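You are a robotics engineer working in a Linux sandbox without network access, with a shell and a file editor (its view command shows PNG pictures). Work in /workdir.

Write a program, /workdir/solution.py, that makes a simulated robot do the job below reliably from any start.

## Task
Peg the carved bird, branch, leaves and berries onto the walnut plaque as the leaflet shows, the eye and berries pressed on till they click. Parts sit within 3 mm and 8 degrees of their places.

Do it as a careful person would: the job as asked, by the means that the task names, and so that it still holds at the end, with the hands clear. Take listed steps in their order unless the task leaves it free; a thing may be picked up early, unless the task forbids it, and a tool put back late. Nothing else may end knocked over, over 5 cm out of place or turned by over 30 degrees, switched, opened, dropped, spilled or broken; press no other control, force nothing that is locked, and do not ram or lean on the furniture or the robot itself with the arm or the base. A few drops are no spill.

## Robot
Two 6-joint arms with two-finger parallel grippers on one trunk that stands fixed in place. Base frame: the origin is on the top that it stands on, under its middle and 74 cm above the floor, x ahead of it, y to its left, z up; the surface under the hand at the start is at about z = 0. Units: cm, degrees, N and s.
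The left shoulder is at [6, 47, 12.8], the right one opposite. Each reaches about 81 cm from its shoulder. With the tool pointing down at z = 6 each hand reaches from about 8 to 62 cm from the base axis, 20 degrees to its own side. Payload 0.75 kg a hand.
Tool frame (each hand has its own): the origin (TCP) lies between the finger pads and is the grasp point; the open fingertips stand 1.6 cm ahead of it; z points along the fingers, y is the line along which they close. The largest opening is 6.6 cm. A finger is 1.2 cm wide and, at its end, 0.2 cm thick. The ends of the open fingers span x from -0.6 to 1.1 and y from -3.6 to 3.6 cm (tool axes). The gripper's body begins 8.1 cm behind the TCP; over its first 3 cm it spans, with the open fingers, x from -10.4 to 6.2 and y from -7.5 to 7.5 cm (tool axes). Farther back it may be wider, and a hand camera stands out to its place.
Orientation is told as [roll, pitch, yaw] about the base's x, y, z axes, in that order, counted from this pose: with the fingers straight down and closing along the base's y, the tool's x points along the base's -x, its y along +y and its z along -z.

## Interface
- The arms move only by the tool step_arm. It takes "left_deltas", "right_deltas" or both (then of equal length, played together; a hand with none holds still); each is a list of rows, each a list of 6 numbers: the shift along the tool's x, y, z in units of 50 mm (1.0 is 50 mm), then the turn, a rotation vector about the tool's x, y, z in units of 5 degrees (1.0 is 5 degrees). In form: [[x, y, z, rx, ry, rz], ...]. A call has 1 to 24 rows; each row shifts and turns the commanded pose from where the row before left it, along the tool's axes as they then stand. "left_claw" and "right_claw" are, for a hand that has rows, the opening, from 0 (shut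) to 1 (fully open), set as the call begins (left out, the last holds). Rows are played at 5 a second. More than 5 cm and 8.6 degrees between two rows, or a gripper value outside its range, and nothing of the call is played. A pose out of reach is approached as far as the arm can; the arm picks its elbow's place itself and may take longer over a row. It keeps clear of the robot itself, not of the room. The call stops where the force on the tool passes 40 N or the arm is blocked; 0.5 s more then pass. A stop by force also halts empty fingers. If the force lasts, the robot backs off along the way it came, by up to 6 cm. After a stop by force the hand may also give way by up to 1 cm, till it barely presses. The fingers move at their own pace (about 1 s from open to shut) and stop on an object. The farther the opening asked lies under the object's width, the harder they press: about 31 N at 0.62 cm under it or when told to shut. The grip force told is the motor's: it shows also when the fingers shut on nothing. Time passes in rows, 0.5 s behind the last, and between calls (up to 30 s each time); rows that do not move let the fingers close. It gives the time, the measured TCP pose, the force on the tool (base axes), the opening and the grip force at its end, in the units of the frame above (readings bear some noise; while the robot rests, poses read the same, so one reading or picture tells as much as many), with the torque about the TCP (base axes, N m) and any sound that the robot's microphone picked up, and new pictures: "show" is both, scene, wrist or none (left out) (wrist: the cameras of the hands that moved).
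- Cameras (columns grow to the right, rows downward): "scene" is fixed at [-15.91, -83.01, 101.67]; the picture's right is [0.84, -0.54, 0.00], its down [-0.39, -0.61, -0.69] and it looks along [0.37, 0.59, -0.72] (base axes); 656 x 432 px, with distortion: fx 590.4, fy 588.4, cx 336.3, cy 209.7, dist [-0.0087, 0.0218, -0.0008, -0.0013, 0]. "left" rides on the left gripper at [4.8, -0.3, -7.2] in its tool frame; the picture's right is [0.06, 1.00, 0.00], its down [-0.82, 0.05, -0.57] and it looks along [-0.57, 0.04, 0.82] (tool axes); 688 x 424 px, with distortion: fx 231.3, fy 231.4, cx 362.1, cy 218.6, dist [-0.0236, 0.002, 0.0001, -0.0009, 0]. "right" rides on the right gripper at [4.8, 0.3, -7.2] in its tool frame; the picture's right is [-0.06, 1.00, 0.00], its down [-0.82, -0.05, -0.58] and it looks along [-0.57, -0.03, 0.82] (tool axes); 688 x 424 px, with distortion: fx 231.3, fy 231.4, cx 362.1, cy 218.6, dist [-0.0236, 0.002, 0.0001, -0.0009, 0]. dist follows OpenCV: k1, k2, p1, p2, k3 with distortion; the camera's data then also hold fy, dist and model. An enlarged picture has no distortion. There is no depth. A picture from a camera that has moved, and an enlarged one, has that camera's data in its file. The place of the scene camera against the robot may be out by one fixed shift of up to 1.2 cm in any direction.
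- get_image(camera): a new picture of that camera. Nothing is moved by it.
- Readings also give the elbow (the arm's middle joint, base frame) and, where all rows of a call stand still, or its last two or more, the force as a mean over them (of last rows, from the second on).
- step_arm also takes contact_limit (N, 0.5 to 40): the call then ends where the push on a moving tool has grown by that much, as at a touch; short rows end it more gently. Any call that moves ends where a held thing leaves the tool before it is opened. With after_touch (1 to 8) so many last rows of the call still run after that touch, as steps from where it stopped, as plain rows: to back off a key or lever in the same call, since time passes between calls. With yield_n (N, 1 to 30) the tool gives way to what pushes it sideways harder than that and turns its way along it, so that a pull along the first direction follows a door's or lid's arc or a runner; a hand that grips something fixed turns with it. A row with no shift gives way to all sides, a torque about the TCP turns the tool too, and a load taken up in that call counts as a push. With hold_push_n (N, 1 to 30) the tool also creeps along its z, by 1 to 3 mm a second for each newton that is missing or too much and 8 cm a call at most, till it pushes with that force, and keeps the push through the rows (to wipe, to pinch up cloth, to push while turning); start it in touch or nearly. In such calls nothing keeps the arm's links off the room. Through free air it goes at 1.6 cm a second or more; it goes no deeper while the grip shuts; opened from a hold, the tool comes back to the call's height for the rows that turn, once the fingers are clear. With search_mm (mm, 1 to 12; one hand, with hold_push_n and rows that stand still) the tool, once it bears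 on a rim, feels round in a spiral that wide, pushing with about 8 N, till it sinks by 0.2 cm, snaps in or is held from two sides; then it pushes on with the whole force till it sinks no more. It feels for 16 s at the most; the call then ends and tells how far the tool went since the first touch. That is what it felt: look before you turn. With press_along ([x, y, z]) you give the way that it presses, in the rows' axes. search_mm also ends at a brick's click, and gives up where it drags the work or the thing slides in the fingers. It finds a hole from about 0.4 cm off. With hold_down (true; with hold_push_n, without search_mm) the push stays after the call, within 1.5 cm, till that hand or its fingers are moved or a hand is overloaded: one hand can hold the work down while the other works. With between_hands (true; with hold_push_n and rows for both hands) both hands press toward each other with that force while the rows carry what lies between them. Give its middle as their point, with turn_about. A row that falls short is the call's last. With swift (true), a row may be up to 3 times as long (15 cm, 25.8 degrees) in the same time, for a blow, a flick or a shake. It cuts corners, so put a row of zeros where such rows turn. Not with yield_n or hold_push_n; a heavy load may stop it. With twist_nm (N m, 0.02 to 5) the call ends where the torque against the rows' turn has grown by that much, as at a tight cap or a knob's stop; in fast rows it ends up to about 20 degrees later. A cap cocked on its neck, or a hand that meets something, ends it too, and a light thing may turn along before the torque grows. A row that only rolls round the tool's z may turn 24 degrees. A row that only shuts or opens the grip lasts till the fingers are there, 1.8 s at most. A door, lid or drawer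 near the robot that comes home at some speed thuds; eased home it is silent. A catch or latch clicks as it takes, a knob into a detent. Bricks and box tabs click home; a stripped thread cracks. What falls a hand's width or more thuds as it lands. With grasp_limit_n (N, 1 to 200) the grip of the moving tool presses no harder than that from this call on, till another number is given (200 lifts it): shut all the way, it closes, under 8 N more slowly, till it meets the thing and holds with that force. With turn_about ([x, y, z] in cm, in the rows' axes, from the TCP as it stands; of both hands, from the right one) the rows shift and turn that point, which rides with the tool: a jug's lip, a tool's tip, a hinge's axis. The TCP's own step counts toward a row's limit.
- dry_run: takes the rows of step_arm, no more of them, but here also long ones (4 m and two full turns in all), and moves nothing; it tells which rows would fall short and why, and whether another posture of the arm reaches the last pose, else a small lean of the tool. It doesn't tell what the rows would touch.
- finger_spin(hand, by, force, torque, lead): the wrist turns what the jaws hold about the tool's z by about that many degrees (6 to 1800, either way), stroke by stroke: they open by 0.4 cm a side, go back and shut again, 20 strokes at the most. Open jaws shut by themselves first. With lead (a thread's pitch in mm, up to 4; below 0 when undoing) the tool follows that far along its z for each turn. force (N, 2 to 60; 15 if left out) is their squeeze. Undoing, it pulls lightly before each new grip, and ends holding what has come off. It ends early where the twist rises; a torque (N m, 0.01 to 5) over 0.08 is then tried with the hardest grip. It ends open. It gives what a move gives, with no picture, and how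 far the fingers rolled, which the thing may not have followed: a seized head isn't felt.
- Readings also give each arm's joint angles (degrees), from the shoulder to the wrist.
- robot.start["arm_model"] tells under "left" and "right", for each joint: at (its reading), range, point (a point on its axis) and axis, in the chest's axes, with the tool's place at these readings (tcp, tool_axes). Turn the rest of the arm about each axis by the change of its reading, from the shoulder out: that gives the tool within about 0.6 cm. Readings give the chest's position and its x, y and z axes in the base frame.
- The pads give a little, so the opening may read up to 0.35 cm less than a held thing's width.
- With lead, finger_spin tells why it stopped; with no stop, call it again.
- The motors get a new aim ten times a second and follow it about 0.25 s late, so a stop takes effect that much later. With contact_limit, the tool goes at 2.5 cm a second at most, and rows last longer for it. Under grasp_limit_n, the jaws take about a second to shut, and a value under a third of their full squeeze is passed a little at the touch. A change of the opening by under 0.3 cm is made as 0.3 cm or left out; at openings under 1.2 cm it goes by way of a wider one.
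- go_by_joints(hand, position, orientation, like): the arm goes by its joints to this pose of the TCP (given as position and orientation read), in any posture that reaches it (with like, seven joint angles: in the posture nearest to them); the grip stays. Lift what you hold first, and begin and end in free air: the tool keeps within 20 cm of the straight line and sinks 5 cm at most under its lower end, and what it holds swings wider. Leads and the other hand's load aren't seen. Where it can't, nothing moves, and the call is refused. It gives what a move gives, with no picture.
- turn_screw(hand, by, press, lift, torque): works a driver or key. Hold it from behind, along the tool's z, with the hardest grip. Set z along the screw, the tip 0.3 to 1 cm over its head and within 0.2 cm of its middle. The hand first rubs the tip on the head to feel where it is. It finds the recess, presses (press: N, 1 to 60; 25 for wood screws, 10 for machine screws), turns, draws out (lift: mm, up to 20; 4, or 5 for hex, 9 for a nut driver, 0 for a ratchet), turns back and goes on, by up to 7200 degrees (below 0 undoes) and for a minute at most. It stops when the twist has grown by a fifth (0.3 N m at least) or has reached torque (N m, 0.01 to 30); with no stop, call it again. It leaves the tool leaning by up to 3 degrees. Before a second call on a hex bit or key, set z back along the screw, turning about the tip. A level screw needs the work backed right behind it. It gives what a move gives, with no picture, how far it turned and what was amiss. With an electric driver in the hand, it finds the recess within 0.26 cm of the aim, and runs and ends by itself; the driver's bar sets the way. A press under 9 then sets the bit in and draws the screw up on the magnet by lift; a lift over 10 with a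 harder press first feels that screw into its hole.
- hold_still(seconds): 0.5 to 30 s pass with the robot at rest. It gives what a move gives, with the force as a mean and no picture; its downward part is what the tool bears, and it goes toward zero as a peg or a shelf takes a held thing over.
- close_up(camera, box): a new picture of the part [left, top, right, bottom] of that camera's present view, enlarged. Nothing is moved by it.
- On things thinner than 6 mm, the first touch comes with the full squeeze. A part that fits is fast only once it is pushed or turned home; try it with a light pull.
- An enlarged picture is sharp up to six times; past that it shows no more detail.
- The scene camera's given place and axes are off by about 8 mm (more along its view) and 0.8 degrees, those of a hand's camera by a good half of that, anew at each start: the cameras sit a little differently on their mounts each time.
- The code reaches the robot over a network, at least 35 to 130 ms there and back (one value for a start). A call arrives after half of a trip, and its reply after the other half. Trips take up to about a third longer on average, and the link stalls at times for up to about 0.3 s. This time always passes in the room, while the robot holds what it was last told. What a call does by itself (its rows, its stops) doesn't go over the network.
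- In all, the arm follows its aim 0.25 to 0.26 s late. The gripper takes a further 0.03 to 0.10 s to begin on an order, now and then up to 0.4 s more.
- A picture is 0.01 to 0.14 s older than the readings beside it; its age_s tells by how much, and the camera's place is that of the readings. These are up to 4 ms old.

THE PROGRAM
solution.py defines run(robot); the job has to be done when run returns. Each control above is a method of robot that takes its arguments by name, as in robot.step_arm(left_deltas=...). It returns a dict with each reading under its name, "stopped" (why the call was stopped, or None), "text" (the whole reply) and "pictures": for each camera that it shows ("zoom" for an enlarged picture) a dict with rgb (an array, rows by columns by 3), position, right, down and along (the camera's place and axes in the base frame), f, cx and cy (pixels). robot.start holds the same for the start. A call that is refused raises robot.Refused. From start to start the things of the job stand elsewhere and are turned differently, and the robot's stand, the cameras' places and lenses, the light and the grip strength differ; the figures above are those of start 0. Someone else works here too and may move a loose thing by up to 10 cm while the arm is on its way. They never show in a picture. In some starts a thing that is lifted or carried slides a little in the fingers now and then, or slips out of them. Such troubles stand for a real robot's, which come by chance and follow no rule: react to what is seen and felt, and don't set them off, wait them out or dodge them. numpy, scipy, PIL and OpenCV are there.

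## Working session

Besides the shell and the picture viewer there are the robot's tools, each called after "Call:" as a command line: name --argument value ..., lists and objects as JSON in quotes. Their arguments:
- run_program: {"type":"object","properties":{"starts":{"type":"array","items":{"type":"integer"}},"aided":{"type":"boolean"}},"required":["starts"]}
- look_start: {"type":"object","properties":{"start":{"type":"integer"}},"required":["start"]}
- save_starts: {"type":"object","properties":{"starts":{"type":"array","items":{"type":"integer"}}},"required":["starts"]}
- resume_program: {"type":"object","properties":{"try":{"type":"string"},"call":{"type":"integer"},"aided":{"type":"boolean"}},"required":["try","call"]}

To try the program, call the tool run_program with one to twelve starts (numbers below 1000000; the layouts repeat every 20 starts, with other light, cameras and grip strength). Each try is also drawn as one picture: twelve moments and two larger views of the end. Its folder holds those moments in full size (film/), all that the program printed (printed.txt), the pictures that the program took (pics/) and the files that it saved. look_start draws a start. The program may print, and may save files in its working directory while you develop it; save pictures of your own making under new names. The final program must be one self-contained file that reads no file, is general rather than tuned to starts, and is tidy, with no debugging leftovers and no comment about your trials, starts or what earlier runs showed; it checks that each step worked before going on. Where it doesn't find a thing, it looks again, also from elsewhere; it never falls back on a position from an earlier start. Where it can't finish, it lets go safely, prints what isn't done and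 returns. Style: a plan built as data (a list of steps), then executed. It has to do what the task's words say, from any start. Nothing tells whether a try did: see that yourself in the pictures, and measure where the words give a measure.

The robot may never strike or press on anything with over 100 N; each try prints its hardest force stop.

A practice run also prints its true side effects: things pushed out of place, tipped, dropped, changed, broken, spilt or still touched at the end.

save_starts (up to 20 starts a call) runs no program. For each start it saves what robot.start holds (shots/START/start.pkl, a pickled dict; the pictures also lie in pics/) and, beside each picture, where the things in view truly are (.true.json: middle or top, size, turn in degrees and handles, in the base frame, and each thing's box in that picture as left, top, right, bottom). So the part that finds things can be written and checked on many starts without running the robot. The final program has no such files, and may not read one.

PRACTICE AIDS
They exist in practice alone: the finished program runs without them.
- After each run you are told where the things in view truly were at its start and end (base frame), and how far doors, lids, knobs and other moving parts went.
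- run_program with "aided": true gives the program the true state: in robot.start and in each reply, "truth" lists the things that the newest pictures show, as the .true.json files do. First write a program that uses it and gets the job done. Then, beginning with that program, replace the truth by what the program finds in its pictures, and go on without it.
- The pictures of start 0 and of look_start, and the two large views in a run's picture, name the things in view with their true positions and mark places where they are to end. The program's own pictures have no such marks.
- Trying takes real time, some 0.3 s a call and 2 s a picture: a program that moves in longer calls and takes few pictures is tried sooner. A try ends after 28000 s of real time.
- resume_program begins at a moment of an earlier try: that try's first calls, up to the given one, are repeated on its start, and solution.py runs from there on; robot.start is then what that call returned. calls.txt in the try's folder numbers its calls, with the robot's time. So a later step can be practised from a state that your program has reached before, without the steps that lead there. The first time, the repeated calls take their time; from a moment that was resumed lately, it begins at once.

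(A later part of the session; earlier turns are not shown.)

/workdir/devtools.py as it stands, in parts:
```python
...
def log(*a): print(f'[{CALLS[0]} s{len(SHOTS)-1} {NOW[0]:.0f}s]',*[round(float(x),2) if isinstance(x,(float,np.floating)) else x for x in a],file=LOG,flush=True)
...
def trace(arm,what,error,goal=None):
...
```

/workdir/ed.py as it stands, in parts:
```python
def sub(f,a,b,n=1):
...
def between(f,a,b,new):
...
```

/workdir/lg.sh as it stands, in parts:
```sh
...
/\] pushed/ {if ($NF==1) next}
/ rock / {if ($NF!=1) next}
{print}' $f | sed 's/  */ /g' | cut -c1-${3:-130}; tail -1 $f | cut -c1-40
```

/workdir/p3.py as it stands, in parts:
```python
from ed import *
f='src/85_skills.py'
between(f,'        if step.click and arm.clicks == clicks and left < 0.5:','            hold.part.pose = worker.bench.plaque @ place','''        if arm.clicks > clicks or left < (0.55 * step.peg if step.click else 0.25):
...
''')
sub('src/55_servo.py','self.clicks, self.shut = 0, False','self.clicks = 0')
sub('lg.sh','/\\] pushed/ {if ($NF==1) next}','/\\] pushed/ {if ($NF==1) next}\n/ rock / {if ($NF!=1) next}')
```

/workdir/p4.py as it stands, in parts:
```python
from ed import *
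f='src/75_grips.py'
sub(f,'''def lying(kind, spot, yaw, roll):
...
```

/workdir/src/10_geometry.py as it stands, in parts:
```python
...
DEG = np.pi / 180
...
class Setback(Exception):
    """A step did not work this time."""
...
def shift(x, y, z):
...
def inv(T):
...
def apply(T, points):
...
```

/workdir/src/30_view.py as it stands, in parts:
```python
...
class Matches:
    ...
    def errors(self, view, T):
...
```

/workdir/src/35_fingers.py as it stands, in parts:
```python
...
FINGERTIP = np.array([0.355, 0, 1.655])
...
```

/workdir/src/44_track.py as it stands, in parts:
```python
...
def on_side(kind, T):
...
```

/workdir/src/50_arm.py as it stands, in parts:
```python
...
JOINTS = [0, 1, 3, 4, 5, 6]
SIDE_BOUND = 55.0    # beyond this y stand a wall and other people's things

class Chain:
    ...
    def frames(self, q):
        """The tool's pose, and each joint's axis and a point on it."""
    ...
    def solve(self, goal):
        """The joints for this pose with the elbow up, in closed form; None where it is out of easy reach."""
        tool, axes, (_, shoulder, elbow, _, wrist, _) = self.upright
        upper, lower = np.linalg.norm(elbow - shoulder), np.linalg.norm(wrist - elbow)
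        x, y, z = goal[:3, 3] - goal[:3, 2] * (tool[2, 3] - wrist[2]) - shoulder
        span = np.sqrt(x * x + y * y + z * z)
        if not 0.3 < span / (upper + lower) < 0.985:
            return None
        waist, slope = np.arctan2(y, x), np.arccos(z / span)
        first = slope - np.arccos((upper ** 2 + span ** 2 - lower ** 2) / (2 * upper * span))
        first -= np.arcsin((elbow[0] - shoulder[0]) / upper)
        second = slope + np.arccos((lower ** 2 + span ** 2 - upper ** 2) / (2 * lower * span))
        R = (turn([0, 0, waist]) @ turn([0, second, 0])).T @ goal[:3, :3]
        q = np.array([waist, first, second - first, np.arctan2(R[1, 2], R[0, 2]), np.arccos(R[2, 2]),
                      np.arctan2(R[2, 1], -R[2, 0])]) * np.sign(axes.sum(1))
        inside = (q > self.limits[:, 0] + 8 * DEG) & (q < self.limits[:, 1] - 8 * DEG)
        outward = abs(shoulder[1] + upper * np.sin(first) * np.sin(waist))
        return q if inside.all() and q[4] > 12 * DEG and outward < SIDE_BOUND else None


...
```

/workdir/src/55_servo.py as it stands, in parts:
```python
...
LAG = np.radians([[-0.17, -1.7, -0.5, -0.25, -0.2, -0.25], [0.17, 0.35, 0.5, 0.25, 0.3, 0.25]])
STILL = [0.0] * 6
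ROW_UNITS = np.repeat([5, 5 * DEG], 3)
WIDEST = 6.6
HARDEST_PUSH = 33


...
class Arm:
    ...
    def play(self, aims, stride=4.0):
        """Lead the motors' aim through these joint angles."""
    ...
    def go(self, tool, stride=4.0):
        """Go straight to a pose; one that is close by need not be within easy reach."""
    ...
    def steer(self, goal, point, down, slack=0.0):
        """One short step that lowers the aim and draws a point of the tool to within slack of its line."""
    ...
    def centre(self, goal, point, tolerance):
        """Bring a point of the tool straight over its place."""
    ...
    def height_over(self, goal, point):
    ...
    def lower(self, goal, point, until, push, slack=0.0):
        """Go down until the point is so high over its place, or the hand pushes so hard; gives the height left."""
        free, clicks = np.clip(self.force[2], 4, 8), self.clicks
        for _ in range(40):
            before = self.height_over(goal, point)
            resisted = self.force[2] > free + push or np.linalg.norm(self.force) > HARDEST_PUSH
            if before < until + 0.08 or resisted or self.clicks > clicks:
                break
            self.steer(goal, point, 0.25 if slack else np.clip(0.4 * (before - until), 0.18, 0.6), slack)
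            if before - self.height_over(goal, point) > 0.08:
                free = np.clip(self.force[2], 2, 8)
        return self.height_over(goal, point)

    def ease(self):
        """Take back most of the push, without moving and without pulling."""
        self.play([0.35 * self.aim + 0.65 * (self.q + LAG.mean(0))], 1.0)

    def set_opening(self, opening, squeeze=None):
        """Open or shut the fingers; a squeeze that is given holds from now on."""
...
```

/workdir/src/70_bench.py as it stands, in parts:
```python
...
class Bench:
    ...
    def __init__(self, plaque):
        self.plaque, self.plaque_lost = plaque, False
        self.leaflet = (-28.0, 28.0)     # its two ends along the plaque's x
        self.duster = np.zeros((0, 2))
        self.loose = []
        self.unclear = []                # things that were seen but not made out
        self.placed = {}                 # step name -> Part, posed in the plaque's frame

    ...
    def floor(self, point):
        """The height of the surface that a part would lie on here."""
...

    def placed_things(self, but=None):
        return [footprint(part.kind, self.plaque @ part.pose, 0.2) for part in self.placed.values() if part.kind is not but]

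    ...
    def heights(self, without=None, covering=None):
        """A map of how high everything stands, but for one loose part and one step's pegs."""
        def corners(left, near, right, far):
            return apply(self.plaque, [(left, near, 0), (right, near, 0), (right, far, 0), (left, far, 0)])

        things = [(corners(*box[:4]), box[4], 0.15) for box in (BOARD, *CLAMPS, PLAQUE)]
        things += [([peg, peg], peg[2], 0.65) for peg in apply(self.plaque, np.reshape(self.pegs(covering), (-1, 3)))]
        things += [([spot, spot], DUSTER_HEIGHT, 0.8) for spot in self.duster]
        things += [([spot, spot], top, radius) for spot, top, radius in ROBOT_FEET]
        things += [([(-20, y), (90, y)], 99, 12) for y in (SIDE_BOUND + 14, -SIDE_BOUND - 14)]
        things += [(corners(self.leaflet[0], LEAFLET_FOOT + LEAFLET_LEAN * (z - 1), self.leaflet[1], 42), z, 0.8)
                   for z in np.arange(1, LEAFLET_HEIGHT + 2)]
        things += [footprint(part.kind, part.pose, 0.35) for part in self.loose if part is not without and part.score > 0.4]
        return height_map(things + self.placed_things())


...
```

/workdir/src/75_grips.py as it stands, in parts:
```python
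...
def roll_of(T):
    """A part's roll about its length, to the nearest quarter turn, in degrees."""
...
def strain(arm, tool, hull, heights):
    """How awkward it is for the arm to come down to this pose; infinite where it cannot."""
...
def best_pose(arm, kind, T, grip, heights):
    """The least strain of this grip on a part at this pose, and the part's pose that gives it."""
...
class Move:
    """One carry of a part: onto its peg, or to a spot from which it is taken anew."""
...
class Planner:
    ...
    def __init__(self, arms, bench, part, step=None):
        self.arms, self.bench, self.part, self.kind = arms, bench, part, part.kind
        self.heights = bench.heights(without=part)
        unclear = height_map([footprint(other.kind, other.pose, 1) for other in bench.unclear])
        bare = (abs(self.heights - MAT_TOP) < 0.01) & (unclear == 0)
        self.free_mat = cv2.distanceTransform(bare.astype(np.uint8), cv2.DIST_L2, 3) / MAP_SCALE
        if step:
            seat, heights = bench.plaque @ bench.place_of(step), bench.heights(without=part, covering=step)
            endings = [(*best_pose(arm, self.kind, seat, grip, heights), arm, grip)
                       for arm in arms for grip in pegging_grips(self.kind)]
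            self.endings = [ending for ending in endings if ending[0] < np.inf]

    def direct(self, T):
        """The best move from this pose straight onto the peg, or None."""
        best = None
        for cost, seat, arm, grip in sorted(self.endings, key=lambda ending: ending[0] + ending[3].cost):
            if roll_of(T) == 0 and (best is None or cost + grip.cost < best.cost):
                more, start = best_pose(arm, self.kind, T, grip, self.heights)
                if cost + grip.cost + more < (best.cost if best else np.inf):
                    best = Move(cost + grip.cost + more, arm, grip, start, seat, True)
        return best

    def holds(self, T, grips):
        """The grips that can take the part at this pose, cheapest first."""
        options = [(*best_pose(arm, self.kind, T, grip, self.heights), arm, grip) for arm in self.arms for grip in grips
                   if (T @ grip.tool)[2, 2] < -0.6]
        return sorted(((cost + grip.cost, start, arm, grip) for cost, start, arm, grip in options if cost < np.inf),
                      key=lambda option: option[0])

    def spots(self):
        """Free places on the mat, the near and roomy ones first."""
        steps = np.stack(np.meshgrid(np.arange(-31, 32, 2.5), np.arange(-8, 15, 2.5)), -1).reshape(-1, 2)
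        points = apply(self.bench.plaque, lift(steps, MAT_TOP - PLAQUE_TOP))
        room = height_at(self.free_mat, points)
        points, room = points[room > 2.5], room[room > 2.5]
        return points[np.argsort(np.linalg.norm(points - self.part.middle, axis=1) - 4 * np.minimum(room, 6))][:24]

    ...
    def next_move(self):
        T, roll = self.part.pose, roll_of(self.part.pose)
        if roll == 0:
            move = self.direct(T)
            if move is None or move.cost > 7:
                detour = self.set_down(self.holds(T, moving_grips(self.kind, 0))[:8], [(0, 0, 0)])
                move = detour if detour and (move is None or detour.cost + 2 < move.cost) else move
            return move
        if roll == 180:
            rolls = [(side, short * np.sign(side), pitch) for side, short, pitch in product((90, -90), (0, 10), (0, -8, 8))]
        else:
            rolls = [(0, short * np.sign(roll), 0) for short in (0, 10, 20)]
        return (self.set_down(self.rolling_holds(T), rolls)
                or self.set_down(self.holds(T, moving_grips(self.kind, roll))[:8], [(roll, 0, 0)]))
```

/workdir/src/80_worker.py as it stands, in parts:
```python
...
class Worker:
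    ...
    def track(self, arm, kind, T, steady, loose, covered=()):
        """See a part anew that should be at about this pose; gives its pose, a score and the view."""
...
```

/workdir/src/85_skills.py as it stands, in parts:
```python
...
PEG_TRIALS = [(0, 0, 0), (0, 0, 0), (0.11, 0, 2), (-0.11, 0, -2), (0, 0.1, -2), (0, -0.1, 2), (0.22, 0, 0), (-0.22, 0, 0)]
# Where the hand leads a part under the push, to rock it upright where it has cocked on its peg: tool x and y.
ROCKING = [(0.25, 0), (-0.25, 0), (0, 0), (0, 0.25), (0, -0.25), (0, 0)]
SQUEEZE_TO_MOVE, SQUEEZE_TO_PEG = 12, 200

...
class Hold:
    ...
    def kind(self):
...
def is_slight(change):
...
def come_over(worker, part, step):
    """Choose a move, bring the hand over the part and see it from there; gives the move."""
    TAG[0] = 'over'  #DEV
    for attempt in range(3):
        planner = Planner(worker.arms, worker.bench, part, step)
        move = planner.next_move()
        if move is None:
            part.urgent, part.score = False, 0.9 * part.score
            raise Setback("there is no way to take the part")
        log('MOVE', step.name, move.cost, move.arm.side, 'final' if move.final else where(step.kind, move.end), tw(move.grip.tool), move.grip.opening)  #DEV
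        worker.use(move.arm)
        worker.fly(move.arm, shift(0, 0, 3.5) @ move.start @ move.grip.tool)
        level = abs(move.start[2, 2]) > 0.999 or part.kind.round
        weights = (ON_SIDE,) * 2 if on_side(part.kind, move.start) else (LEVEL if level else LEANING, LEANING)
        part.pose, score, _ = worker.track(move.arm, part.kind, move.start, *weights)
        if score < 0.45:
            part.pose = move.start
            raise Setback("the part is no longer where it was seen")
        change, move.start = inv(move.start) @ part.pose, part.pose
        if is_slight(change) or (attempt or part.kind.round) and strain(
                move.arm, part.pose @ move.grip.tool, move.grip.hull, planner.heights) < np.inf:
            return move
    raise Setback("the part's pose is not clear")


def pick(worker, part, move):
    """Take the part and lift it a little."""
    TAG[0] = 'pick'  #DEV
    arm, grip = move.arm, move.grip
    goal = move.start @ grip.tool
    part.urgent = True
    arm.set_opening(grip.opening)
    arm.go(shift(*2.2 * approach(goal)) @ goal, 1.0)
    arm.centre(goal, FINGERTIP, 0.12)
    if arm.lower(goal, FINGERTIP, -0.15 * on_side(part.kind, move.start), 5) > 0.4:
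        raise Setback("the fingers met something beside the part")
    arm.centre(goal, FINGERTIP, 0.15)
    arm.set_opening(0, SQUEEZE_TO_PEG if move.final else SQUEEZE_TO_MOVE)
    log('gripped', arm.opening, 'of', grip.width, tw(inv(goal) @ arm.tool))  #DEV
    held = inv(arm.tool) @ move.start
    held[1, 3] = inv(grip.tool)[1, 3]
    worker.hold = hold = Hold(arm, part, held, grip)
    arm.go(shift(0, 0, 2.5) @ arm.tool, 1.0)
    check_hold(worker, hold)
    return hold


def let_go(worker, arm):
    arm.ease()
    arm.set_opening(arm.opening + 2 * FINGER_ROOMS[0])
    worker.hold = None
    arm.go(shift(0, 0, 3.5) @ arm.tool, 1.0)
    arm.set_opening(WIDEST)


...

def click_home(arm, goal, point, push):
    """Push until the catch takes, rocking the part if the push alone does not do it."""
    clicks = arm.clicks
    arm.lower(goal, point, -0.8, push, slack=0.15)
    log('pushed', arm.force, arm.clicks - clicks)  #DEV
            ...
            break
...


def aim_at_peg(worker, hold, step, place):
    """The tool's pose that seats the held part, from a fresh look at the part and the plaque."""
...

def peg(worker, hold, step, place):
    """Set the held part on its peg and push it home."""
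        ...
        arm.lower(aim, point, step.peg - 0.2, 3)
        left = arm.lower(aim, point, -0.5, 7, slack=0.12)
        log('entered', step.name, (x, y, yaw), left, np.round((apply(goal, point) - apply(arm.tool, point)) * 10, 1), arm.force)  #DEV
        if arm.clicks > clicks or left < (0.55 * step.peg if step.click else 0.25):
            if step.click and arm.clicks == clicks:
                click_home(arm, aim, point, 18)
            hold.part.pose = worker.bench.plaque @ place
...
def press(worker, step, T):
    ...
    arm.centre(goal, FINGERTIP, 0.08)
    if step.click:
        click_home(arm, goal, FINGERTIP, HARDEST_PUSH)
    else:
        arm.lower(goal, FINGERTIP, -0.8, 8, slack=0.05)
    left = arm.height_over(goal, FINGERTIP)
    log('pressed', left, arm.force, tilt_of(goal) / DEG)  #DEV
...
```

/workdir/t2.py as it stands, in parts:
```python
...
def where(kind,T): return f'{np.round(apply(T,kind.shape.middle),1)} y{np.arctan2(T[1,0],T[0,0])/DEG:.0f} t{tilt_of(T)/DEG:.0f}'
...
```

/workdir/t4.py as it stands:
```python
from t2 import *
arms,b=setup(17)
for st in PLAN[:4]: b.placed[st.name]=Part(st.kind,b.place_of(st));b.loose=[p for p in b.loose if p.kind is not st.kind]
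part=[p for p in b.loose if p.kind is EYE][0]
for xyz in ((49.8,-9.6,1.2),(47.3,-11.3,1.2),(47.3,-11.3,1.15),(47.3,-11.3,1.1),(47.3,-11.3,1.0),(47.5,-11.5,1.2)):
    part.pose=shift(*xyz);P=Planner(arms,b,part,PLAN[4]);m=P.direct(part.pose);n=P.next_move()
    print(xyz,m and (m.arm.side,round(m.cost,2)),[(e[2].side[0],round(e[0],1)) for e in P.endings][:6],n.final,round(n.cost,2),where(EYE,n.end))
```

```bash
cd /workdir && cat > p8.py <<'EOF'
from ed import *
f='src/55_servo.py'
sub(f,'STILL = [0.0] * 6\n','''# The torque, in N cm, that each joint gives for a radian between its aim and its angle.
STIFFNESS = np.array([4300, 26500, 22700, 1040, 3700, 1040])
STILL = [0.0] * 6
''')
sub(f,'HARDEST_PUSH = 33\n','HARDEST_PUSH = 31\n')
sub(f,'''            resisted = self.force[2] > free + push or np.linalg.norm(self.force) > HARDEST_PUSH
            if before < until + 0.08 or resisted or self.clicks > clicks:''','''            if before < until + 0.08 or self.force[2] > free + push or self.clicks > clicks:''')
sub(f,'''    def ease(self):''','''    def bear_down(self, point, forces):
        """Press with a point of the tool, force after force, until a catch takes.

        Each joint gives just its torque for the force, so the hand yields sideways and does not cock the part.
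        """
        clicks, lag = self.clicks, np.where(np.arange(6) == 1, LAG[1], LAG.mean(0))
        for force in forces:
            _, axes, points = self.chain.frames(self.q + self.errors[:6])
            torques = np.cross(axes, apply(self.tool, point) - self.errors[6:9] - points) @ force
            self.play([self.q + lag + torques / STIFFNESS], 1.0)
            log('  bear', force, np.round(apply(self.tool, point), 2), self.force, self.clicks - clicks)  #DEV
            if self.clicks > clicks or self.force[2] > HARDEST_PUSH:
                break

    def ease(self):''')
f='src/85_skills.py'
between(f,'# Where the hand leads a part','SQUEEZE_TO_MOVE','''# The forces, in turn, that seat a part, that make a catch take, and that rock a part which has cocked on its peg.
SEATING = [(0, 0, -4), (0, 0, -8)]
CLICKING = [(0, 0, -push) for push in (11, 14, 17, 20, 23)]
ROCKING = [(9 * x, 9 * y, -17) for way in ((1, 0), (0, 1)) for x, y in np.outer((1, 0, -1, 0), way)]
''')
between(f,'def click_home','def aim_at_peg','')
between(f,'        left = arm.lower(aim, point, -0.5, 7, slack=0.12)','        log(\'entered\'','''        arm.lower(aim, point, 0.05, 3, slack=0.12)
        arm.bear_down(point, SEATING)
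        left = arm.height_over(aim, point)
''')
sub(f,'click_home(arm, aim, point, 18)','arm.bear_down(point, CLICKING)')
between(f,'    if step.click:\n        click_home','    left = arm.height_over(goal, FINGERTIP)','''    arm.lower(goal, FINGERTIP, 0.1, 3, slack=0.05)
    clicks = arm.clicks
    for forces in (SEATING, CLICKING, ROCKING) if step.click else (SEATING,):
        if arm.clicks == clicks:
            arm.bear_down(FINGERTIP, forces)
''')
sub(f,'''    arm.go(shift(0, 0, 3.5) @ arm.tool, 1.0)
    arm.set_opening(WIDEST)
    return left''','''    arm.ease()
    arm.go(shift(0, 0, 3.5) @ arm.tool, 1.0)
    arm.set_opening(WIDEST)
    return left''')
sub(f,'''    if arm.lower(goal, FINGERTIP, -0.15 * on_side(part.kind, move.start), 5) > 0.4:
        raise Setback("the fingers met something beside the part")
    arm.centre(goal, FINGERTIP, 0.15)
''','''    arm.lower(goal, FINGERTIP, 0.4, 5)
    arm.centre(goal, FINGERTIP, 0.15)
    if arm.lower(goal, FINGERTIP, -0.15 * on_side(part.kind, move.start), 5, slack=0.1) > 0.4:
        raise Setback("the fingers met something beside the part")
''')
between(f,'        part.pose, score, _ = worker.track(move.arm','def pick','''        seen, score, _ = worker.track(move.arm, part.kind, part.pose @ inv(planner.start) @ move.start, *weights)
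        if score < 0.45:
            break
        part.pose, start = seen, worker.bench.on_floor(part.kind, seen)
        if is_slight(inv(move.start) @ start) or (attempt or part.kind.round) and strain(
                move.arm, start @ move.grip.tool, move.grip.hull, planner.heights) < np.inf:
            worker.bench.tried.append(start @ move.grip.tool)
            move.start = seen
            return move
    worker.bench.tried.append(move.start @ move.grip.tool)
    raise Setback("the part was not seen clearly from the hand")


''')
sub('src/55_servo.py','self.steer(goal, point, 0.25 if slack else np.clip(0.4 * (before - until), 0.18, 0.6), slack)','self.steer(goal, point, np.clip(0.4 * (before - until), 0.18, 0.25 if slack else 0.6), slack)')
f='src/70_bench.py'
sub(f,'''        self.placed = {} ''','''        self.tried = []                  # the tool's poses at which a part was to be taken
        self.placed = {} ''')
sub(f,'''    def placed_things(''','''    def on_floor(self, kind, T):
        """A part's pose, raised onto what it lies on where it was seen a little lower."""
        corners = apply(T, kind.shape.corners)
        sunk = self.floor(corners[corners[:, 2].argmin()]) - corners[:, 2].min()
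        return shift(0, 0, sunk * (0 < sunk < 0.6)) @ T

    def placed_things(''')
sub(f,'for y in (SIDE_BOUND + 14, -SIDE_BOUND - 14)]','for y in (SIDE_BOUND + 12, -SIDE_BOUND - 12)]')
f='src/50_arm.py'
sub(f,'SIDE_BOUND = 55.0 ','SIDE_BOUND = 57.0 ')
sub(f,'and outward < SIDE_BOUND else None','and outward < SIDE_BOUND - 5.5 and first > -24 * DEG else None')
f='src/75_grips.py'
sub(f,'''        self.heights = bench.heights(without=part)
''','''        self.start, self.heights = bench.on_floor(part.kind, part.pose), bench.heights(without=part)
''')
sub(f,'''    def direct(self, T):''','''    def taking(self, arm, T, grip):
        """The least cost of this grip on the part at this pose, and the pose; what was tried there before costs more."""
        cost, start = best_pose(arm, self.kind, T, grip, self.heights)
        for tool in self.bench.tried if cost < np.inf else ():
            change = inv(tool) @ start @ grip.tool
            cost += 1.5 * (np.linalg.norm(change[:3, 3]) < 1.2 and np.trace(change[:3, :3]) > 1 + 2 * np.cos(18 * DEG))
        return cost + grip.cost, start

    def direct(self, T):''')
sub(f,'''                more, start = best_pose(arm, self.kind, T, grip, self.heights)
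                if cost + grip.cost + more < (best.cost if best else np.inf):
                    best = Move(cost + grip.cost + more, arm, grip, start, seat, True)''','''                more, start = self.taking(arm, T, grip)
                if cost + more < (best.cost if best else np.inf):
                    best = Move(cost + more, arm, grip, start, seat, True)''')
between(f,'        options = [(*best_pose(arm, self.kind, T, grip, self.heights), arm, grip) for arm in self.arms for grip in grips','    def spots','''        options = [(*self.taking(arm, T, grip), arm, grip) for arm in self.arms for grip in grips
                   if (T @ grip.tool)[2, 2] < -0.6]
        return sorted((option for option in options if option[0] < np.inf), key=lambda option: option[0])

''')
sub(f,'''        return points[np.argsort(np.linalg.norm(points - self.part.middle, axis=1) - 4 * np.minimum(room, 6))][:24]''','''        points = points[np.argsort(np.linalg.norm(points - self.part.middle, axis=1) - 4 * np.minimum(room, 6))]
        return [*points[:16], *points[16::4]]''')
sub(f,'T, roll = self.part.pose, roll_of(self.part.pose)','T, roll = self.start, roll_of(self.start)')
sub('lg.sh','/ rock / {if ($NF!=1) next}','/ bear / {if ($NF!=1 || !/-2[0-9]\\)|, -17\\)/) next}')
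EOF
python3 p8.py; timeout 570 python3 t2.py 0 1 2 3 4 5 6 7 8 9 10 11 12 13 14 15 16 17 18 19 | tail -20; python3 t4.py; grep -n "def calibrate" -B22 -A50 src/60_calibration.py | head -90
```

```text
0 3s tail l5.9 l5.3 l0.2
1 2s branch l1.8 l0.4
2 2s leaf 3 r2.7 r2.3 r0.0
3 2s leaf 2 r2.7 r3.1 r0.8
4 1s 
5 2s leaf 3 r0.0 r0.0; leaf 4 r2.6 r2.3 r0.0
6 1s 
7 3s leaf 2 r0.8 r0.8; berry 2 r2.3 r0.0
8 3s leaf 2 r0.8 r0.8; missing leaf 5; berry 2 r1.9 r0.0
9 3s tail l6.3 l3.5 l0.2
10 2s leaf 4 r1.0 r0.0
11 2s leaf 1 r1.7 r1.7; leaf 4 r1.0 r0.0
12 3s branch r5.0; leaf 1 r1.7 r1.7; leaf 3 r2.6 r2.3 r0.0
13 3s leaf 1 r1.7 r1.7; leaf 2 r4.2; berry 3 r2.0 r0.0
14 4s leaf 2 r4.8 r0.8; leaf 4 r2.6 r2.3 r0.0; berry 3 r0.8 r0.0
15 2s leaf 2 r1.3 r0.8
16 3s leaf 3 r0.4 r2.3 r0.0; leaf 4 r2.3 r0.0; missing berry 3
17 3s leaf 2 r3.2 r0.8; leaf 4 r2.6 r2.3 r0.0
18 3s leaf 1 r1.7 r1.7; leaf 3 r2.6 r2.3 r0.0
19 2s branch l4.3 l1.1; missing leaf 5
(49.8, -9.6, 1.2) ('right', np.float64(0.51)) [('l', np.float64(0.4)), ('l', np.float64(0.4)), ('l', np.float64(0.0)), ('l', np.float64(0.0)), ('l', 0.0), ('l', 0.0)] True 0.51 [39.   1.7  5.1] y-150 t0
(47.3, -11.3, 1.2) ('right', np.float64(0.51)) [('l', np.float64(0.4)), ('l', np.float64(0.4)), ('l', np.float64(0.0)), ('l', np.float64(0.0)), ('l', 0.0), ('l', 0.0)] True 0.51 [39.   1.7  5.1] y-150 t0
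(47.3, -11.3, 1.15) ('right', np.float64(0.51)) [('l', np.float64(0.4)), ('l', np.float64(0.4)), ('l', np.float64(0.0)), ('l', np.float64(0.0)), ('l', 0.0), ('l', 0.0)] True 0.51 [39.   1.7  5.1] y-150 t0
(47.3, -11.3, 1.1) ('right', np.float64(0.51)) [('l', np.float64(0.4)), ('l', np.float64(0.4)), ('l', np.float64(0.0)), ('l', np.float64(0.0)), ('l', 0.0), ('l', 0.0)] True 0.51 [39.   1.7  5.1] y-150 t0
(47.3, -11.3, 1.0) None [('l', np.float64(0.4)), ('l', np.float64(0.4)), ('l', np.float64(0.0)), ('l', np.float64(0.0)), ('l', 0.0), ('l', 0.0)] True 0.51 [39.   1.7  5.1] y-150 t0
(47.5, -11.5, 1.2) ('right', np.float64(0.51)) [('l', np.float64(0.4)), ('l', np.float64(0.4)), ('l', np.float64(0.0)), ('l', np.float64(0.0)), ('l', 0.0), ('l', 0.0)] True 0.51 [39.   1.7  5.1] y-150 t0
26-
27-def sight_plaque(arm, around, span, yaws):
28-    """The plaque's pose in the camera's frame and its information, or None."""
29-    view = arm.look()
30-    _, rough = search_plaque(view, around, span, yaws)
31-    seen, information, share = fit_plaque(view, inv(view.camera) @ rough, pose_weight(2, 6 * DEG))
32-    return (seen, information) if share > 0.5 else None
33-
34-
35-def find_fingers(arm):
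36-    """Find out where the fingers stand before the camera."""
37-    tips = np.concatenate(finger_outlines(FINGER, arm.opening))
38-    fingers, share = fit_fingers(arm.look(apply(arm.tool, tips), 0.8), arm.fingers, arm.opening)
39-    log('fingers', share, twist(inv(arm.fingers) @ fingers))  #DEV
40-    if share > 0.5:
41-        arm.fingers = fingers
42-
43-
44-def rest_pose(arm):
45-    return hand_pose([26, 38 * arm.sign, 22])
46-
47-
48:def calibrate(arms):
49-    """Find the plaque, and learn from views of it how far each arm's readings are off."""
50-    for arm in arms:
51-        find_fingers(arm)
52-        arm.go(rest_pose(arm))
53-    plaque, sightings = None, []
54-    for arm in arms:
55-        for x, y, z, yaw, pitch in PLAQUE_LOOKS:
56-            middle = np.array([32, 0, PLAQUE_TOP]) if plaque is None else plaque[:3, 3]
57-            arm.go(hand_pose(middle + [x, y * arm.sign, z], yaw * arm.sign * DEG, pitch * DEG))
58-            if plaque is None:
59-                sighting = sight_plaque(arm, middle[:2], 26, np.radians(np.arange(0, 360, 3)))
60-            else:
61-                sighting = sight_plaque(arm, middle[:2], 18, yaw_of(plaque) + np.radians(np.arange(-12, 13, 2)))
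62-            if sighting:
63-                seen, information = sighting
64-                spread = np.linalg.inv(information) + np.linalg.inv(pose_weight(0.03, 0.1 * DEG))
65-                sightings.append((arm, arm.q, seen, np.linalg.inv(np.linalg.cholesky(spread))))
66-                plaque = adjust(arms, arm.camera @ seen if plaque is None else plaque, sightings)
67-        arm.go(rest_pose(arm))
68-        if sum(sighting[0] is arm for sighting in sightings) < 4:
69-            raise Failure("the plaque was not seen")
70-    for arm,q,seen,w in sightings*VERBOSE: print(arm.side,np.round(twist(inv(arm.camera_at(q,arm.errors)@seen)@plaque)/np.repeat([1,DEG],3),2))  #DEV
71-    if VERBOSE: print(np.round(plaque[:2,3],2),yaw_of(plaque)/DEG,[np.round(a.errors/ERROR_SPREAD,1) for a in arms])  #DEV
72-    return plaque
```

```bash
cd /workdir && cat build.sh && ls src && wc -l src/* && cat e11.py && ./build.sh devtools.py e11.py && python -c "import ast;ast.parse(open('solution.py').read())" && wc solution.py
```

```text
#!/bin/bash
# build.sh [extra files] : concatenates src into solution.py
cd /workdir; cat src/*.py "$@" > solution.py
10_geometry.py
20_plaque_data.py
30_view.py
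35_fingers.py
40_shape.py
42_kinds.py
44_track.py
50_arm.py
55_servo.py
60_calibration.py
70_bench.py
75_grips.py
80_worker.py
85_skills.py
90_run.py
    94 src/10_geometry.py
    26 src/20_plaque_data.py
   184 src/30_view.py
    40 src/35_fingers.py
    90 src/40_shape.py
    71 src/42_kinds.py
   212 src/44_track.py
    72 src/50_arm.py
   198 src/55_servo.py
    72 src/60_calibration.py
   171 src/70_bench.py
   245 src/75_grips.py
   209 src/80_worker.py
   305 src/85_skills.py
    60 src/90_run.py
  2049 total
_run=run
def run(robot):
    try: _run(robot)
    finally: dump(robot)
  2073  12820 103118 solution.py
```

```bash
cd /workdir && cat devtools.py && cat src/90_run.py && cat src/85_skills.py
```

```text
import pickle
np.set_printoptions(precision=2,suppress=True,linewidth=200)
SHOTS=[];TAG=[''];EXTRA={};VERBOSE=0;TRACE=0;CALLS=[0];NOW=[0]
def keep(arm,view,reply):
    CALLS[0]+=1
    p=dict(reply['pictures']['zoom']);p['rgb']=cv2.imencode('.png',p['rgb'][...,::-1])[1]
    p.update(tag=TAG[0],hand=arm.side,camera=view.camera,fingers=arm.fingers,opening=arm.opening,truth=reply.get('truth'),q=arm.q,extra=dict(EXTRA),mat=arm.mat,call=CALLS[0],fits=[])
    view.s=p;SHOTS.append(p)
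def dump(robot,**k): pickle.dump((SHOTS,dict({k:v for k,v in robot.start.items() if k!='pictures'},**k)),open('shots.pkl','wb'))
LOG=open('log.txt','w')
def log(*a): print(f'[{CALLS[0]} s{len(SHOTS)-1} {NOW[0]:.0f}s]',*[round(float(x),2) if isinstance(x,(float,np.floating)) else x for x in a],file=LOG,flush=True)
def odd(arm,reply):
    CALLS[0]+=1;NOW[0]=reply['time_s']
    ls=[l for l in reply['text'].split('\n') if l and not l.startswith(('left','right','chest','time_s','hardest','stops so','stopped in'))]
    if (ls or reply.get('stopped')) and reply['time_s']>0: log('REPLY',reply.get('stopped'),ls,np.round(arm.q/DEG) if reply.get('stopped') else '')
def trace(arm,what,error,goal=None):
    if TRACE: log('  ',what,np.round(error*10,1),'' if goal is None else np.round(turn_vector(goal[:3,:3]@arm.tool[:3,:3].T)/DEG,1),arm.force,'lag',np.round((arm.aim-arm.q)/DEG,1))
def tw(T): x=twist(T);return f'{np.round(x[:3]*10,1)}mm {np.round(x[3:]/DEG,1)}deg'
def where(kind,T): return f'{kind.name} at {np.round(apply(T,kind.shape.middle),1)} yaw {np.arctan2(T[1,0],T[0,0])/DEG:.0f} tilt {tilt_of(T)/DEG:.0f}'
def mark(view,kind,T,prior=None): view.s["prior"]=prior;view.s['fits'].append((kind if isinstance(kind,str) else kind.name,T))


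def still_seated(worker, step):
    """Look once more at a part that was placed, and from a second side where the first view is in doubt."""
    bench = worker.bench
    place = bench.placed[step.name].pose
    for target, distance in ((bench.plaque, 21), (bench.plaque @ place, 16), (bench.plaque @ place, 13)):
        if any(worker.face(arm, target[:3, 3], distance) for arm in worker.arms_for(target[:3, 3])):
            error = seat_error(worker, step, place)
            if error is not None and np.hypot(*error[:2]) < 0.25 and abs(error[5]) < 6 * DEG:
                return True
    return False


def review(worker):
    """Check the finished plaque, and take off the list of placed parts what no longer sits there."""
    for _ in range(3):
        try:
            if worker.bench.plaque_lost:
                worker.find_plaque()
            for step in [step for step in PLAN if not still_seated(worker, step)]:
                log('UNSEATED', step.name)  #DEV
                del worker.bench.placed[step.name]
            return
        except Setback as setback:
            log('SETBACK', setback)  #DEV
            recover(worker)
    raise Failure("the finished plaque could not be checked")


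def stand_clear(worker):
    """Lay down what is still held, and take the busy hand back to its rest."""
    try:
        if worker.hold:
            recover(worker)
    except Failure:
        worker.busy.set_opening(WIDEST)
    try:
        worker.use(None)
    except Setback:
        print("A hand could not go back to its rest.")


def run(robot):
    arms = [Arm(robot, side) for side in ("left", "right")]
    worker = Worker(arms, None)
    try:
        worker.bench = Bench(calibrate(arms))
        for _ in range(3):
            for step in PLAN:
                if step.name not in worker.bench.placed:
                    fit_step(worker, step)
            review(worker)
            if len(worker.bench.placed) == len(PLAN):
                break
    except (Failure, Setback, robot.Refused) as trouble:
        print(f"Stopped: {trouble}.")
    stand_clear(worker)
    undone = [step.name for step in PLAN if not worker.bench or step.name not in worker.bench.placed]
    print("Not done: " + ", ".join(undone) + "." if undone else "All parts are on the plaque.")


# --------------------------------------------------------------------------------- handling parts

# Weights, in the tool's axes, for fitting a part that sits fast between the fingers and one that has slid.
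HELD_FAST = np.diag(1 / np.r_[0.3, 0.3, 0.015, np.radians([0.05, 0.1, 5])] ** 2)
HELD_SLID = np.diag(1 / np.r_[0.3, 0.3, 0.3, np.radians([0.1, 5, 5])] ** 2)
# Where the hand aims, beside the place that it sees, in its successive goes at a peg: tool x, tool y and yaw.
PEG_TRIALS = [(0, 0, 0), (0, 0, 0), (0.11, 0, 2), (-0.11, 0, -2), (0, 0.1, -2), (0, -0.1, 2), (0.22, 0, 0), (-0.22, 0, 0)]
# The forces, in turn, that seat a part, that make a catch take, and that rock a part which has cocked on its peg.
SEATING = [(0, 0, -4), (0, 0, -8)]
CLICKING = [(0, 0, -push) for push in (11, 14, 17, 20, 23)]
ROCKING = [(9 * x, 9 * y, -17) for way in ((1, 0), (0, 1)) for x, y in np.outer((1, 0, -1, 0), way)]
SQUEEZE_TO_MOVE, SQUEEZE_TO_PEG = 12, 200


@dataclass
class Hold:
    """A part between an arm's fingers, posed in the tool's frame."""
    arm: Arm
    part: Part
    pose: np.ndarray
    grip: Grip

    @property
    def kind(self):
        return self.part.kind

    @property
    def lost(self):
        return self.arm.opening < 0.5 * min(self.grip.width, 1.6)

    @property
    def hull(self):
        return hand_hull(round(self.grip.width, 1))


def check_hold(worker, hold):
    """See how the part now sits between the fingers; tells whether it was seen."""
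    arm, kind = hold.arm, hold.kind
    if hold.lost:
        raise Setback("the part is not between the fingers")
    frame = np.kron(np.eye(2), hold.pose[:3, :3])
    T, score, view = worker.track(arm, kind, arm.tool @ hold.pose, frame.T @ HELD_FAST @ frame, frame.T @ HELD_SLID @ frame)
    if score < 0.65:
        slides = [shift(x, 0, z) @ about(FINGERTIP - 0.4 * UP, [0, pitch * DEG, 0])
                  for x, z, pitch in product((-0.5, 0, 0.5), (-0.3, 0, 0.4), range(-36, 37, 18))]
        seen, better = max((fit_part(view, kind, arm.fingers @ slide @ hold.pose, LEANING, FAR_REACHES[1:]) for slide in slides),
                           key=lambda fit: fit[1])
        log('slid?', better, tw(inv(hold.pose) @ inv(arm.fingers) @ seen))  #DEV
        if better > score + 0.2:
            T, score = view.camera @ seen, better
            mark(view, kind, seen)  #DEV
    if score > 0.45:
        hold.pose = inv(arm.tool) @ T
    return score > 0.45


def is_slight(change):
    return np.linalg.norm(change[:3, 3]) < 0.3 and np.linalg.norm(twist(change)[3:]) < 6 * DEG


def come_over(worker, part, step):
    """Choose a move, bring the hand over the part and see it from there; gives the move."""
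    TAG[0] = 'over'  #DEV
    for attempt in range(3):
        planner = Planner(worker.arms, worker.bench, part, step)
        move = planner.next_move()
        if move is None:
            part.urgent, part.score = False, 0.9 * part.score
            raise Setback("there is no way to take the part")
        log('MOVE', step.name, move.cost, move.arm.side, 'final' if move.final else where(step.kind, move.end), tw(move.grip.tool), move.grip.opening)  #DEV
        worker.use(move.arm)
        worker.fly(move.arm, shift(0, 0, 3.5) @ move.start @ move.grip.tool)
        level = abs(move.start[2, 2]) > 0.999 or part.kind.round
        weights = (ON_SIDE,) * 2 if on_side(part.kind, move.start) else (LEVEL if level else LEANING, LEANING)
        seen, score, _ = worker.track(move.arm, part.kind, part.pose @ inv(planner.start) @ move.start, *weights)
        if score < 0.45:
            break
        part.pose, start = seen, worker.bench.on_floor(part.kind, seen)
        if is_slight(inv(move.start) @ start) or (attempt or part.kind.round) and strain(
                move.arm, start @ move.grip.tool, move.grip.hull, planner.heights) < np.inf:
            worker.bench.tried.append(start @ move.grip.tool)
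            move.start = seen
            return move
    worker.bench.tried.append(move.start @ move.grip.tool)
    raise Setback("the part was not seen clearly from the hand")


def pick(worker, part, move):
    """Take the part and lift it a little."""
    TAG[0] = 'pick'  #DEV
    arm, grip = move.arm, move.grip
    goal = move.start @ grip.tool
    part.urgent = True
    arm.set_opening(grip.opening)
    arm.go(shift(*2.2 * approach(goal)) @ goal, 1.0)
    arm.centre(goal, FINGERTIP, 0.12)
    arm.lower(goal, FINGERTIP, 0.4, 5)
    arm.centre(goal, FINGERTIP, 0.15)
    if arm.lower(goal, FINGERTIP, -0.15 * on_side(part.kind, move.start), 5, slack=0.1) > 0.4:
        raise Setback("the fingers met something beside the part")
    arm.set_opening(0, SQUEEZE_TO_PEG if move.final else SQUEEZE_TO_MOVE)
    log('gripped', arm.opening, 'of', grip.width, tw(inv(goal) @ arm.tool))  #DEV
    held = inv(arm.tool) @ move.start
    held[1, 3] = inv(grip.tool)[1, 3]
    worker.hold = hold = Hold(arm, part, held, grip)
    arm.go(shift(0, 0, 2.5) @ arm.tool, 1.0)
    check_hold(worker, hold)
    return hold


def let_go(worker, arm):
    arm.ease()
    arm.set_opening(arm.opening + 2 * FINGER_ROOMS[0])
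    worker.hold = None
    arm.go(shift(0, 0, 3.5) @ arm.tool, 1.0)
    arm.set_opening(WIDEST)


def carry(worker, hold, T):
    worker.fly(hold.arm, T @ inv(hold.pose), apply(hold.pose, hold.kind.shape.corners), hold.part)


def set_down(worker, hold, spot, hand):
    """Lay the held part on this spot of the mat, with the hand turned so."""
    def end():
        return resting(hold.kind, lift(spot[:2], MAT_TOP), hand @ hold.pose[:3, :3])

    TAG[0] = 'down'  #DEV
    carry(worker, hold, shift(0, 0, 2.5) @ end())
    check_hold(worker, hold)
    arm, goal = hold.arm, end() @ inv(hold.pose)
    arm.go(shift(0, 0, 1.2) @ goal, 1.0)
    left = arm.lower(goal, hold.pose[:3, 3], -0.25, 2.5)
    log('set down', left, arm.force)  #DEV
    hold.part.pose = arm.tool @ hold.pose
    let_go(worker, arm)


def put_aside(worker, hold):
    """Lay the held part on a free spot of the mat, with the hand leaning as it does now."""
    arm, planner = hold.arm, Planner(worker.arms, worker.bench, hold.part)
    for spot, yaw in product(planner.spots(), np.radians([0, 45, -45, 90, -90, 135, -135, 180])):
        hand = turn([0, 0, yaw]) @ arm.tool[:3, :3]
        end = resting(hold.kind, spot, hand @ hold.pose[:3, :3])
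        if planner.is_free(end) and strain(arm, shift(0, 0, 0.6) @ end @ inv(hold.pose), hold.hull, planner.heights) < np.inf:
            return set_down(worker, hold, spot, hand)
    raise Failure("there is no room to lay the part down")


def aim_at_peg(worker, hold, step, place):
    """The tool's pose that seats the held part, from a fresh look at the part and the plaque."""
    if not check_hold(worker, hold):
        raise Setback("the part was not seen between the fingers")
    goal = worker.locate_plaque(hold.arm, hold) @ place @ inv(hold.pose)
    heights = worker.bench.heights(hold.part, step)
    if not is_slight(hold.grip.tool @ hold.pose) and strain(hold.arm, shift(0, 0, 0.25) @ goal, hold.hull, heights) == np.inf:
        raise Setback("the part has slid too far in the fingers")
    return goal


def peg(worker, hold, step, place):
    """Set the held part on its peg and push it home."""
    TAG[0] = 'peg'  #DEV
    arm, clicks = hold.arm, hold.arm.clicks
    carry(worker, hold, shift(0, 0, step.peg + 2.5) @ worker.bench.plaque @ place)
    goal = aim_at_peg(worker, hold, step, place)
    for x, y, yaw in PEG_TRIALS:
        arm.go(shift(0, 0, step.peg + 1.0) @ goal, 1.0)
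        goal = aim_at_peg(worker, hold, step, place)
        point = apply(hold.pose, lift(np.mean(step.kind.holes, 0), 0))
        aside = lift(goal[:2, :2] @ [x, y], 0)
        aim = shift(*aside) @ about(apply(goal, point), UP * yaw * DEG * (len(step.kind.holes) == 1)) @ goal
        arm.lower(aim, point, step.peg + 0.25, 4)
        arm.centre(aim, point, 0.05)
        arm.lower(aim, point, step.peg - 0.2, 3)
        arm.lower(aim, point, 0.05, 3, slack=0.12)
        arm.bear_down(point, SEATING)
        left = arm.height_over(aim, point)
        log('entered', step.name, (x, y, yaw), left, np.round((apply(goal, point) - apply(arm.tool, point)) * 10, 1), arm.force)  #DEV
        if arm.clicks > clicks or left < (0.55 * step.peg if step.click else 0.25):
            if step.click and arm.clicks == clicks:
                arm.bear_down(point, CLICKING)
            hold.part.pose = worker.bench.plaque @ place
            return let_go(worker, arm)
        arm.ease()
    raise Setback("the part would not go onto its peg")


def press(worker, step, T):
    """Press the part at this seat down onto its peg with the shut fingertips; tells whether it was felt to be down."""
    TAG[0] = 'press'  #DEV
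    top = apply(T, [*np.mean(step.kind.holes, 0), step.kind.shape.size[2]])
    heights = worker.bench.heights(covering=step)
    tools = [hand_pose(top, yaw * DEG, lean * DEG) @ shift(*-FINGERTIP) for lean in (0, 15, -15) for yaw in range(0, 360, 30)]
    cost, _, arm, goal = min((strain(arm, shift(0, 0, 0.6) @ tool, hand_hull(0), heights) + 600 * (1 + tool[2, 2]), rank, arm, tool)
                             for rank, (arm, tool) in enumerate(product(worker.arms_for(top), tools)))
    if cost == np.inf:
        raise Setback("the part cannot be pressed")
    worker.use(arm)
    worker.fly(arm, shift(0, 0, 3.5) @ goal)
    seen, score, view = worker.track(arm, step.kind, T, LEVEL, LEANING)
    if score > 0.45:
        goal = shift(*view.toward(apply(seen @ inv(T), top), top[2]) - top) @ goal
    arm.set_opening(0)
    arm.lower(goal, FINGERTIP, step.peg + 0.3, 4)
    arm.centre(goal, FINGERTIP, 0.08)
    arm.lower(goal, FINGERTIP, 0.1, 3, slack=0.05)
    clicks = arm.clicks
    for forces in (SEATING, CLICKING, ROCKING) if step.click else (SEATING,):
        if arm.clicks == clicks:
            arm.bear_down(FINGERTIP, forces)
    left = arm.height_over(goal, FINGERTIP)
    log('pressed', left, arm.force, tilt_of(goal) / DEG)  #DEV
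    arm.ease()
    arm.go(shift(0, 0, 3.5) @ arm.tool, 1.0)
    arm.set_opening(WIDEST)
    return left < 0.25


def seat_error(worker, step, place):
    """How the step's part sits, as a twist from its place; None where the busy arm's camera does not see it there.

    The sideways error is the one that the part has if it is down: a view from above tells little of its height.
    """
    TAG[0] = 'verify'  #DEV
    plaque, placed = worker.locate_plaque(worker.busy), worker.bench.placed
    others = [Part(part.kind, plaque @ part.pose) for name, part in placed.items() if name not in (step.name, step.on)]
    T, score, view = worker.track(worker.busy, step.kind, plaque @ place, LEVEL, LEANING, others)
    seen, due = (apply(where, step.kind.shape.middle) for where in (T, plaque @ place))
    error = twist(inv(plaque @ place) @ shift(*view.toward(seen, due[2]) - seen) @ T)
    error[2] = seen[2] - due[2]
    log('seat', step.name, np.round(error / np.repeat([.1, DEG], 3), 1))  #DEV
    return error if score > 0.4 else None


def settle(worker, step, part, place, clicks, felt_down):
    """Make sure that the part sits home on its peg, pressing it where it does not; tells whether it does."""
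    for presses in range(4):
        error = seat_error(worker, step, place)
        if error is None or np.hypot(*error[:2]) > 0.45 or np.linalg.norm(error[3:5]) > 15 * DEG:
            return False
        home = felt_down and error[2] < 0.55 and np.hypot(*error[:2]) < 0.25
        if worker.clicks > clicks if step.click else home:
            worker.bench.loose.remove(part)
            worker.bench.placed[step.name] = Part(step.kind, place @ flat_pose(*error[:2], 0, error[5]))
            return True
        if presses < 3:
            felt_down = press(worker, step, worker.bench.plaque @ place)
    return False


def recover(worker):
    """Leave the busy hand empty, open and clear of the bench."""
    TAG[0] = 'recover'  #DEV
    for _ in range(3):
        try:
            arm, hold = worker.busy, worker.hold
            if hold:
                arm.set_opening(0)
                hold.part.pose = arm.tool @ hold.pose
                hold.part.pose[2, 3] += worker.bench.floor(hold.part.middle) + 0.7 - hold.part.middle[2]
            if hold and not hold.lost:
                put_aside(worker, hold)
            else:
                worker.hold = None
                if room_below(worker.bench.heights(), arm.tool, hand_hull(WIDEST)) < 1:
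                    arm.go(shift(0, 0, 2.5) @ arm.tool, 1.0)
                arm.set_opening(WIDEST)
            return
        except Setback as setback:
            log('RECOVER FAILED', setback)  #DEV
            continue
    raise Failure("the hand cannot get clear")


def fit_step(worker, step):
    """Bring one part to its place, trying again after setbacks."""
    bench, clicks = worker.bench, worker.clicks
    for _ in range(16):
        try:
            if bench.plaque_lost:
                worker.find_plaque()
            part, place = worker.find(step.kind), bench.place_of(step)
            off = inv(bench.plaque @ place) @ part.pose
            if np.hypot(*off[:2, 3]) < 0.35 and tilt_of(off) < 12 * DEG and (step.kind.round or abs(yaw_of(off)) < 8 * DEG):
                if settle(worker, step, part, place @ flat_pose(0, 0, 0, yaw_of(off) * step.kind.round), clicks, False):
                    return log('DONE', step.name)
                if worker.clicks > clicks:
                    continue
            move = come_over(worker, part, step)
            hold = pick(worker, part, move)
            if move.final:
                place = inv(bench.plaque) @ move.end
                peg(worker, hold, step, place)
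                if settle(worker, step, part, place, clicks, True):
                    return log('DONE', step.name)
                log('NOT IN PLACE')  #DEV
            else:
                set_down(worker, hold, move.end[:3, 3], (move.end @ move.grip.tool)[:3, :3])
        except Setback as setback:
            log('SETBACK', setback)  #DEV
            recover(worker)
    raise Failure("there were too many setbacks")
```

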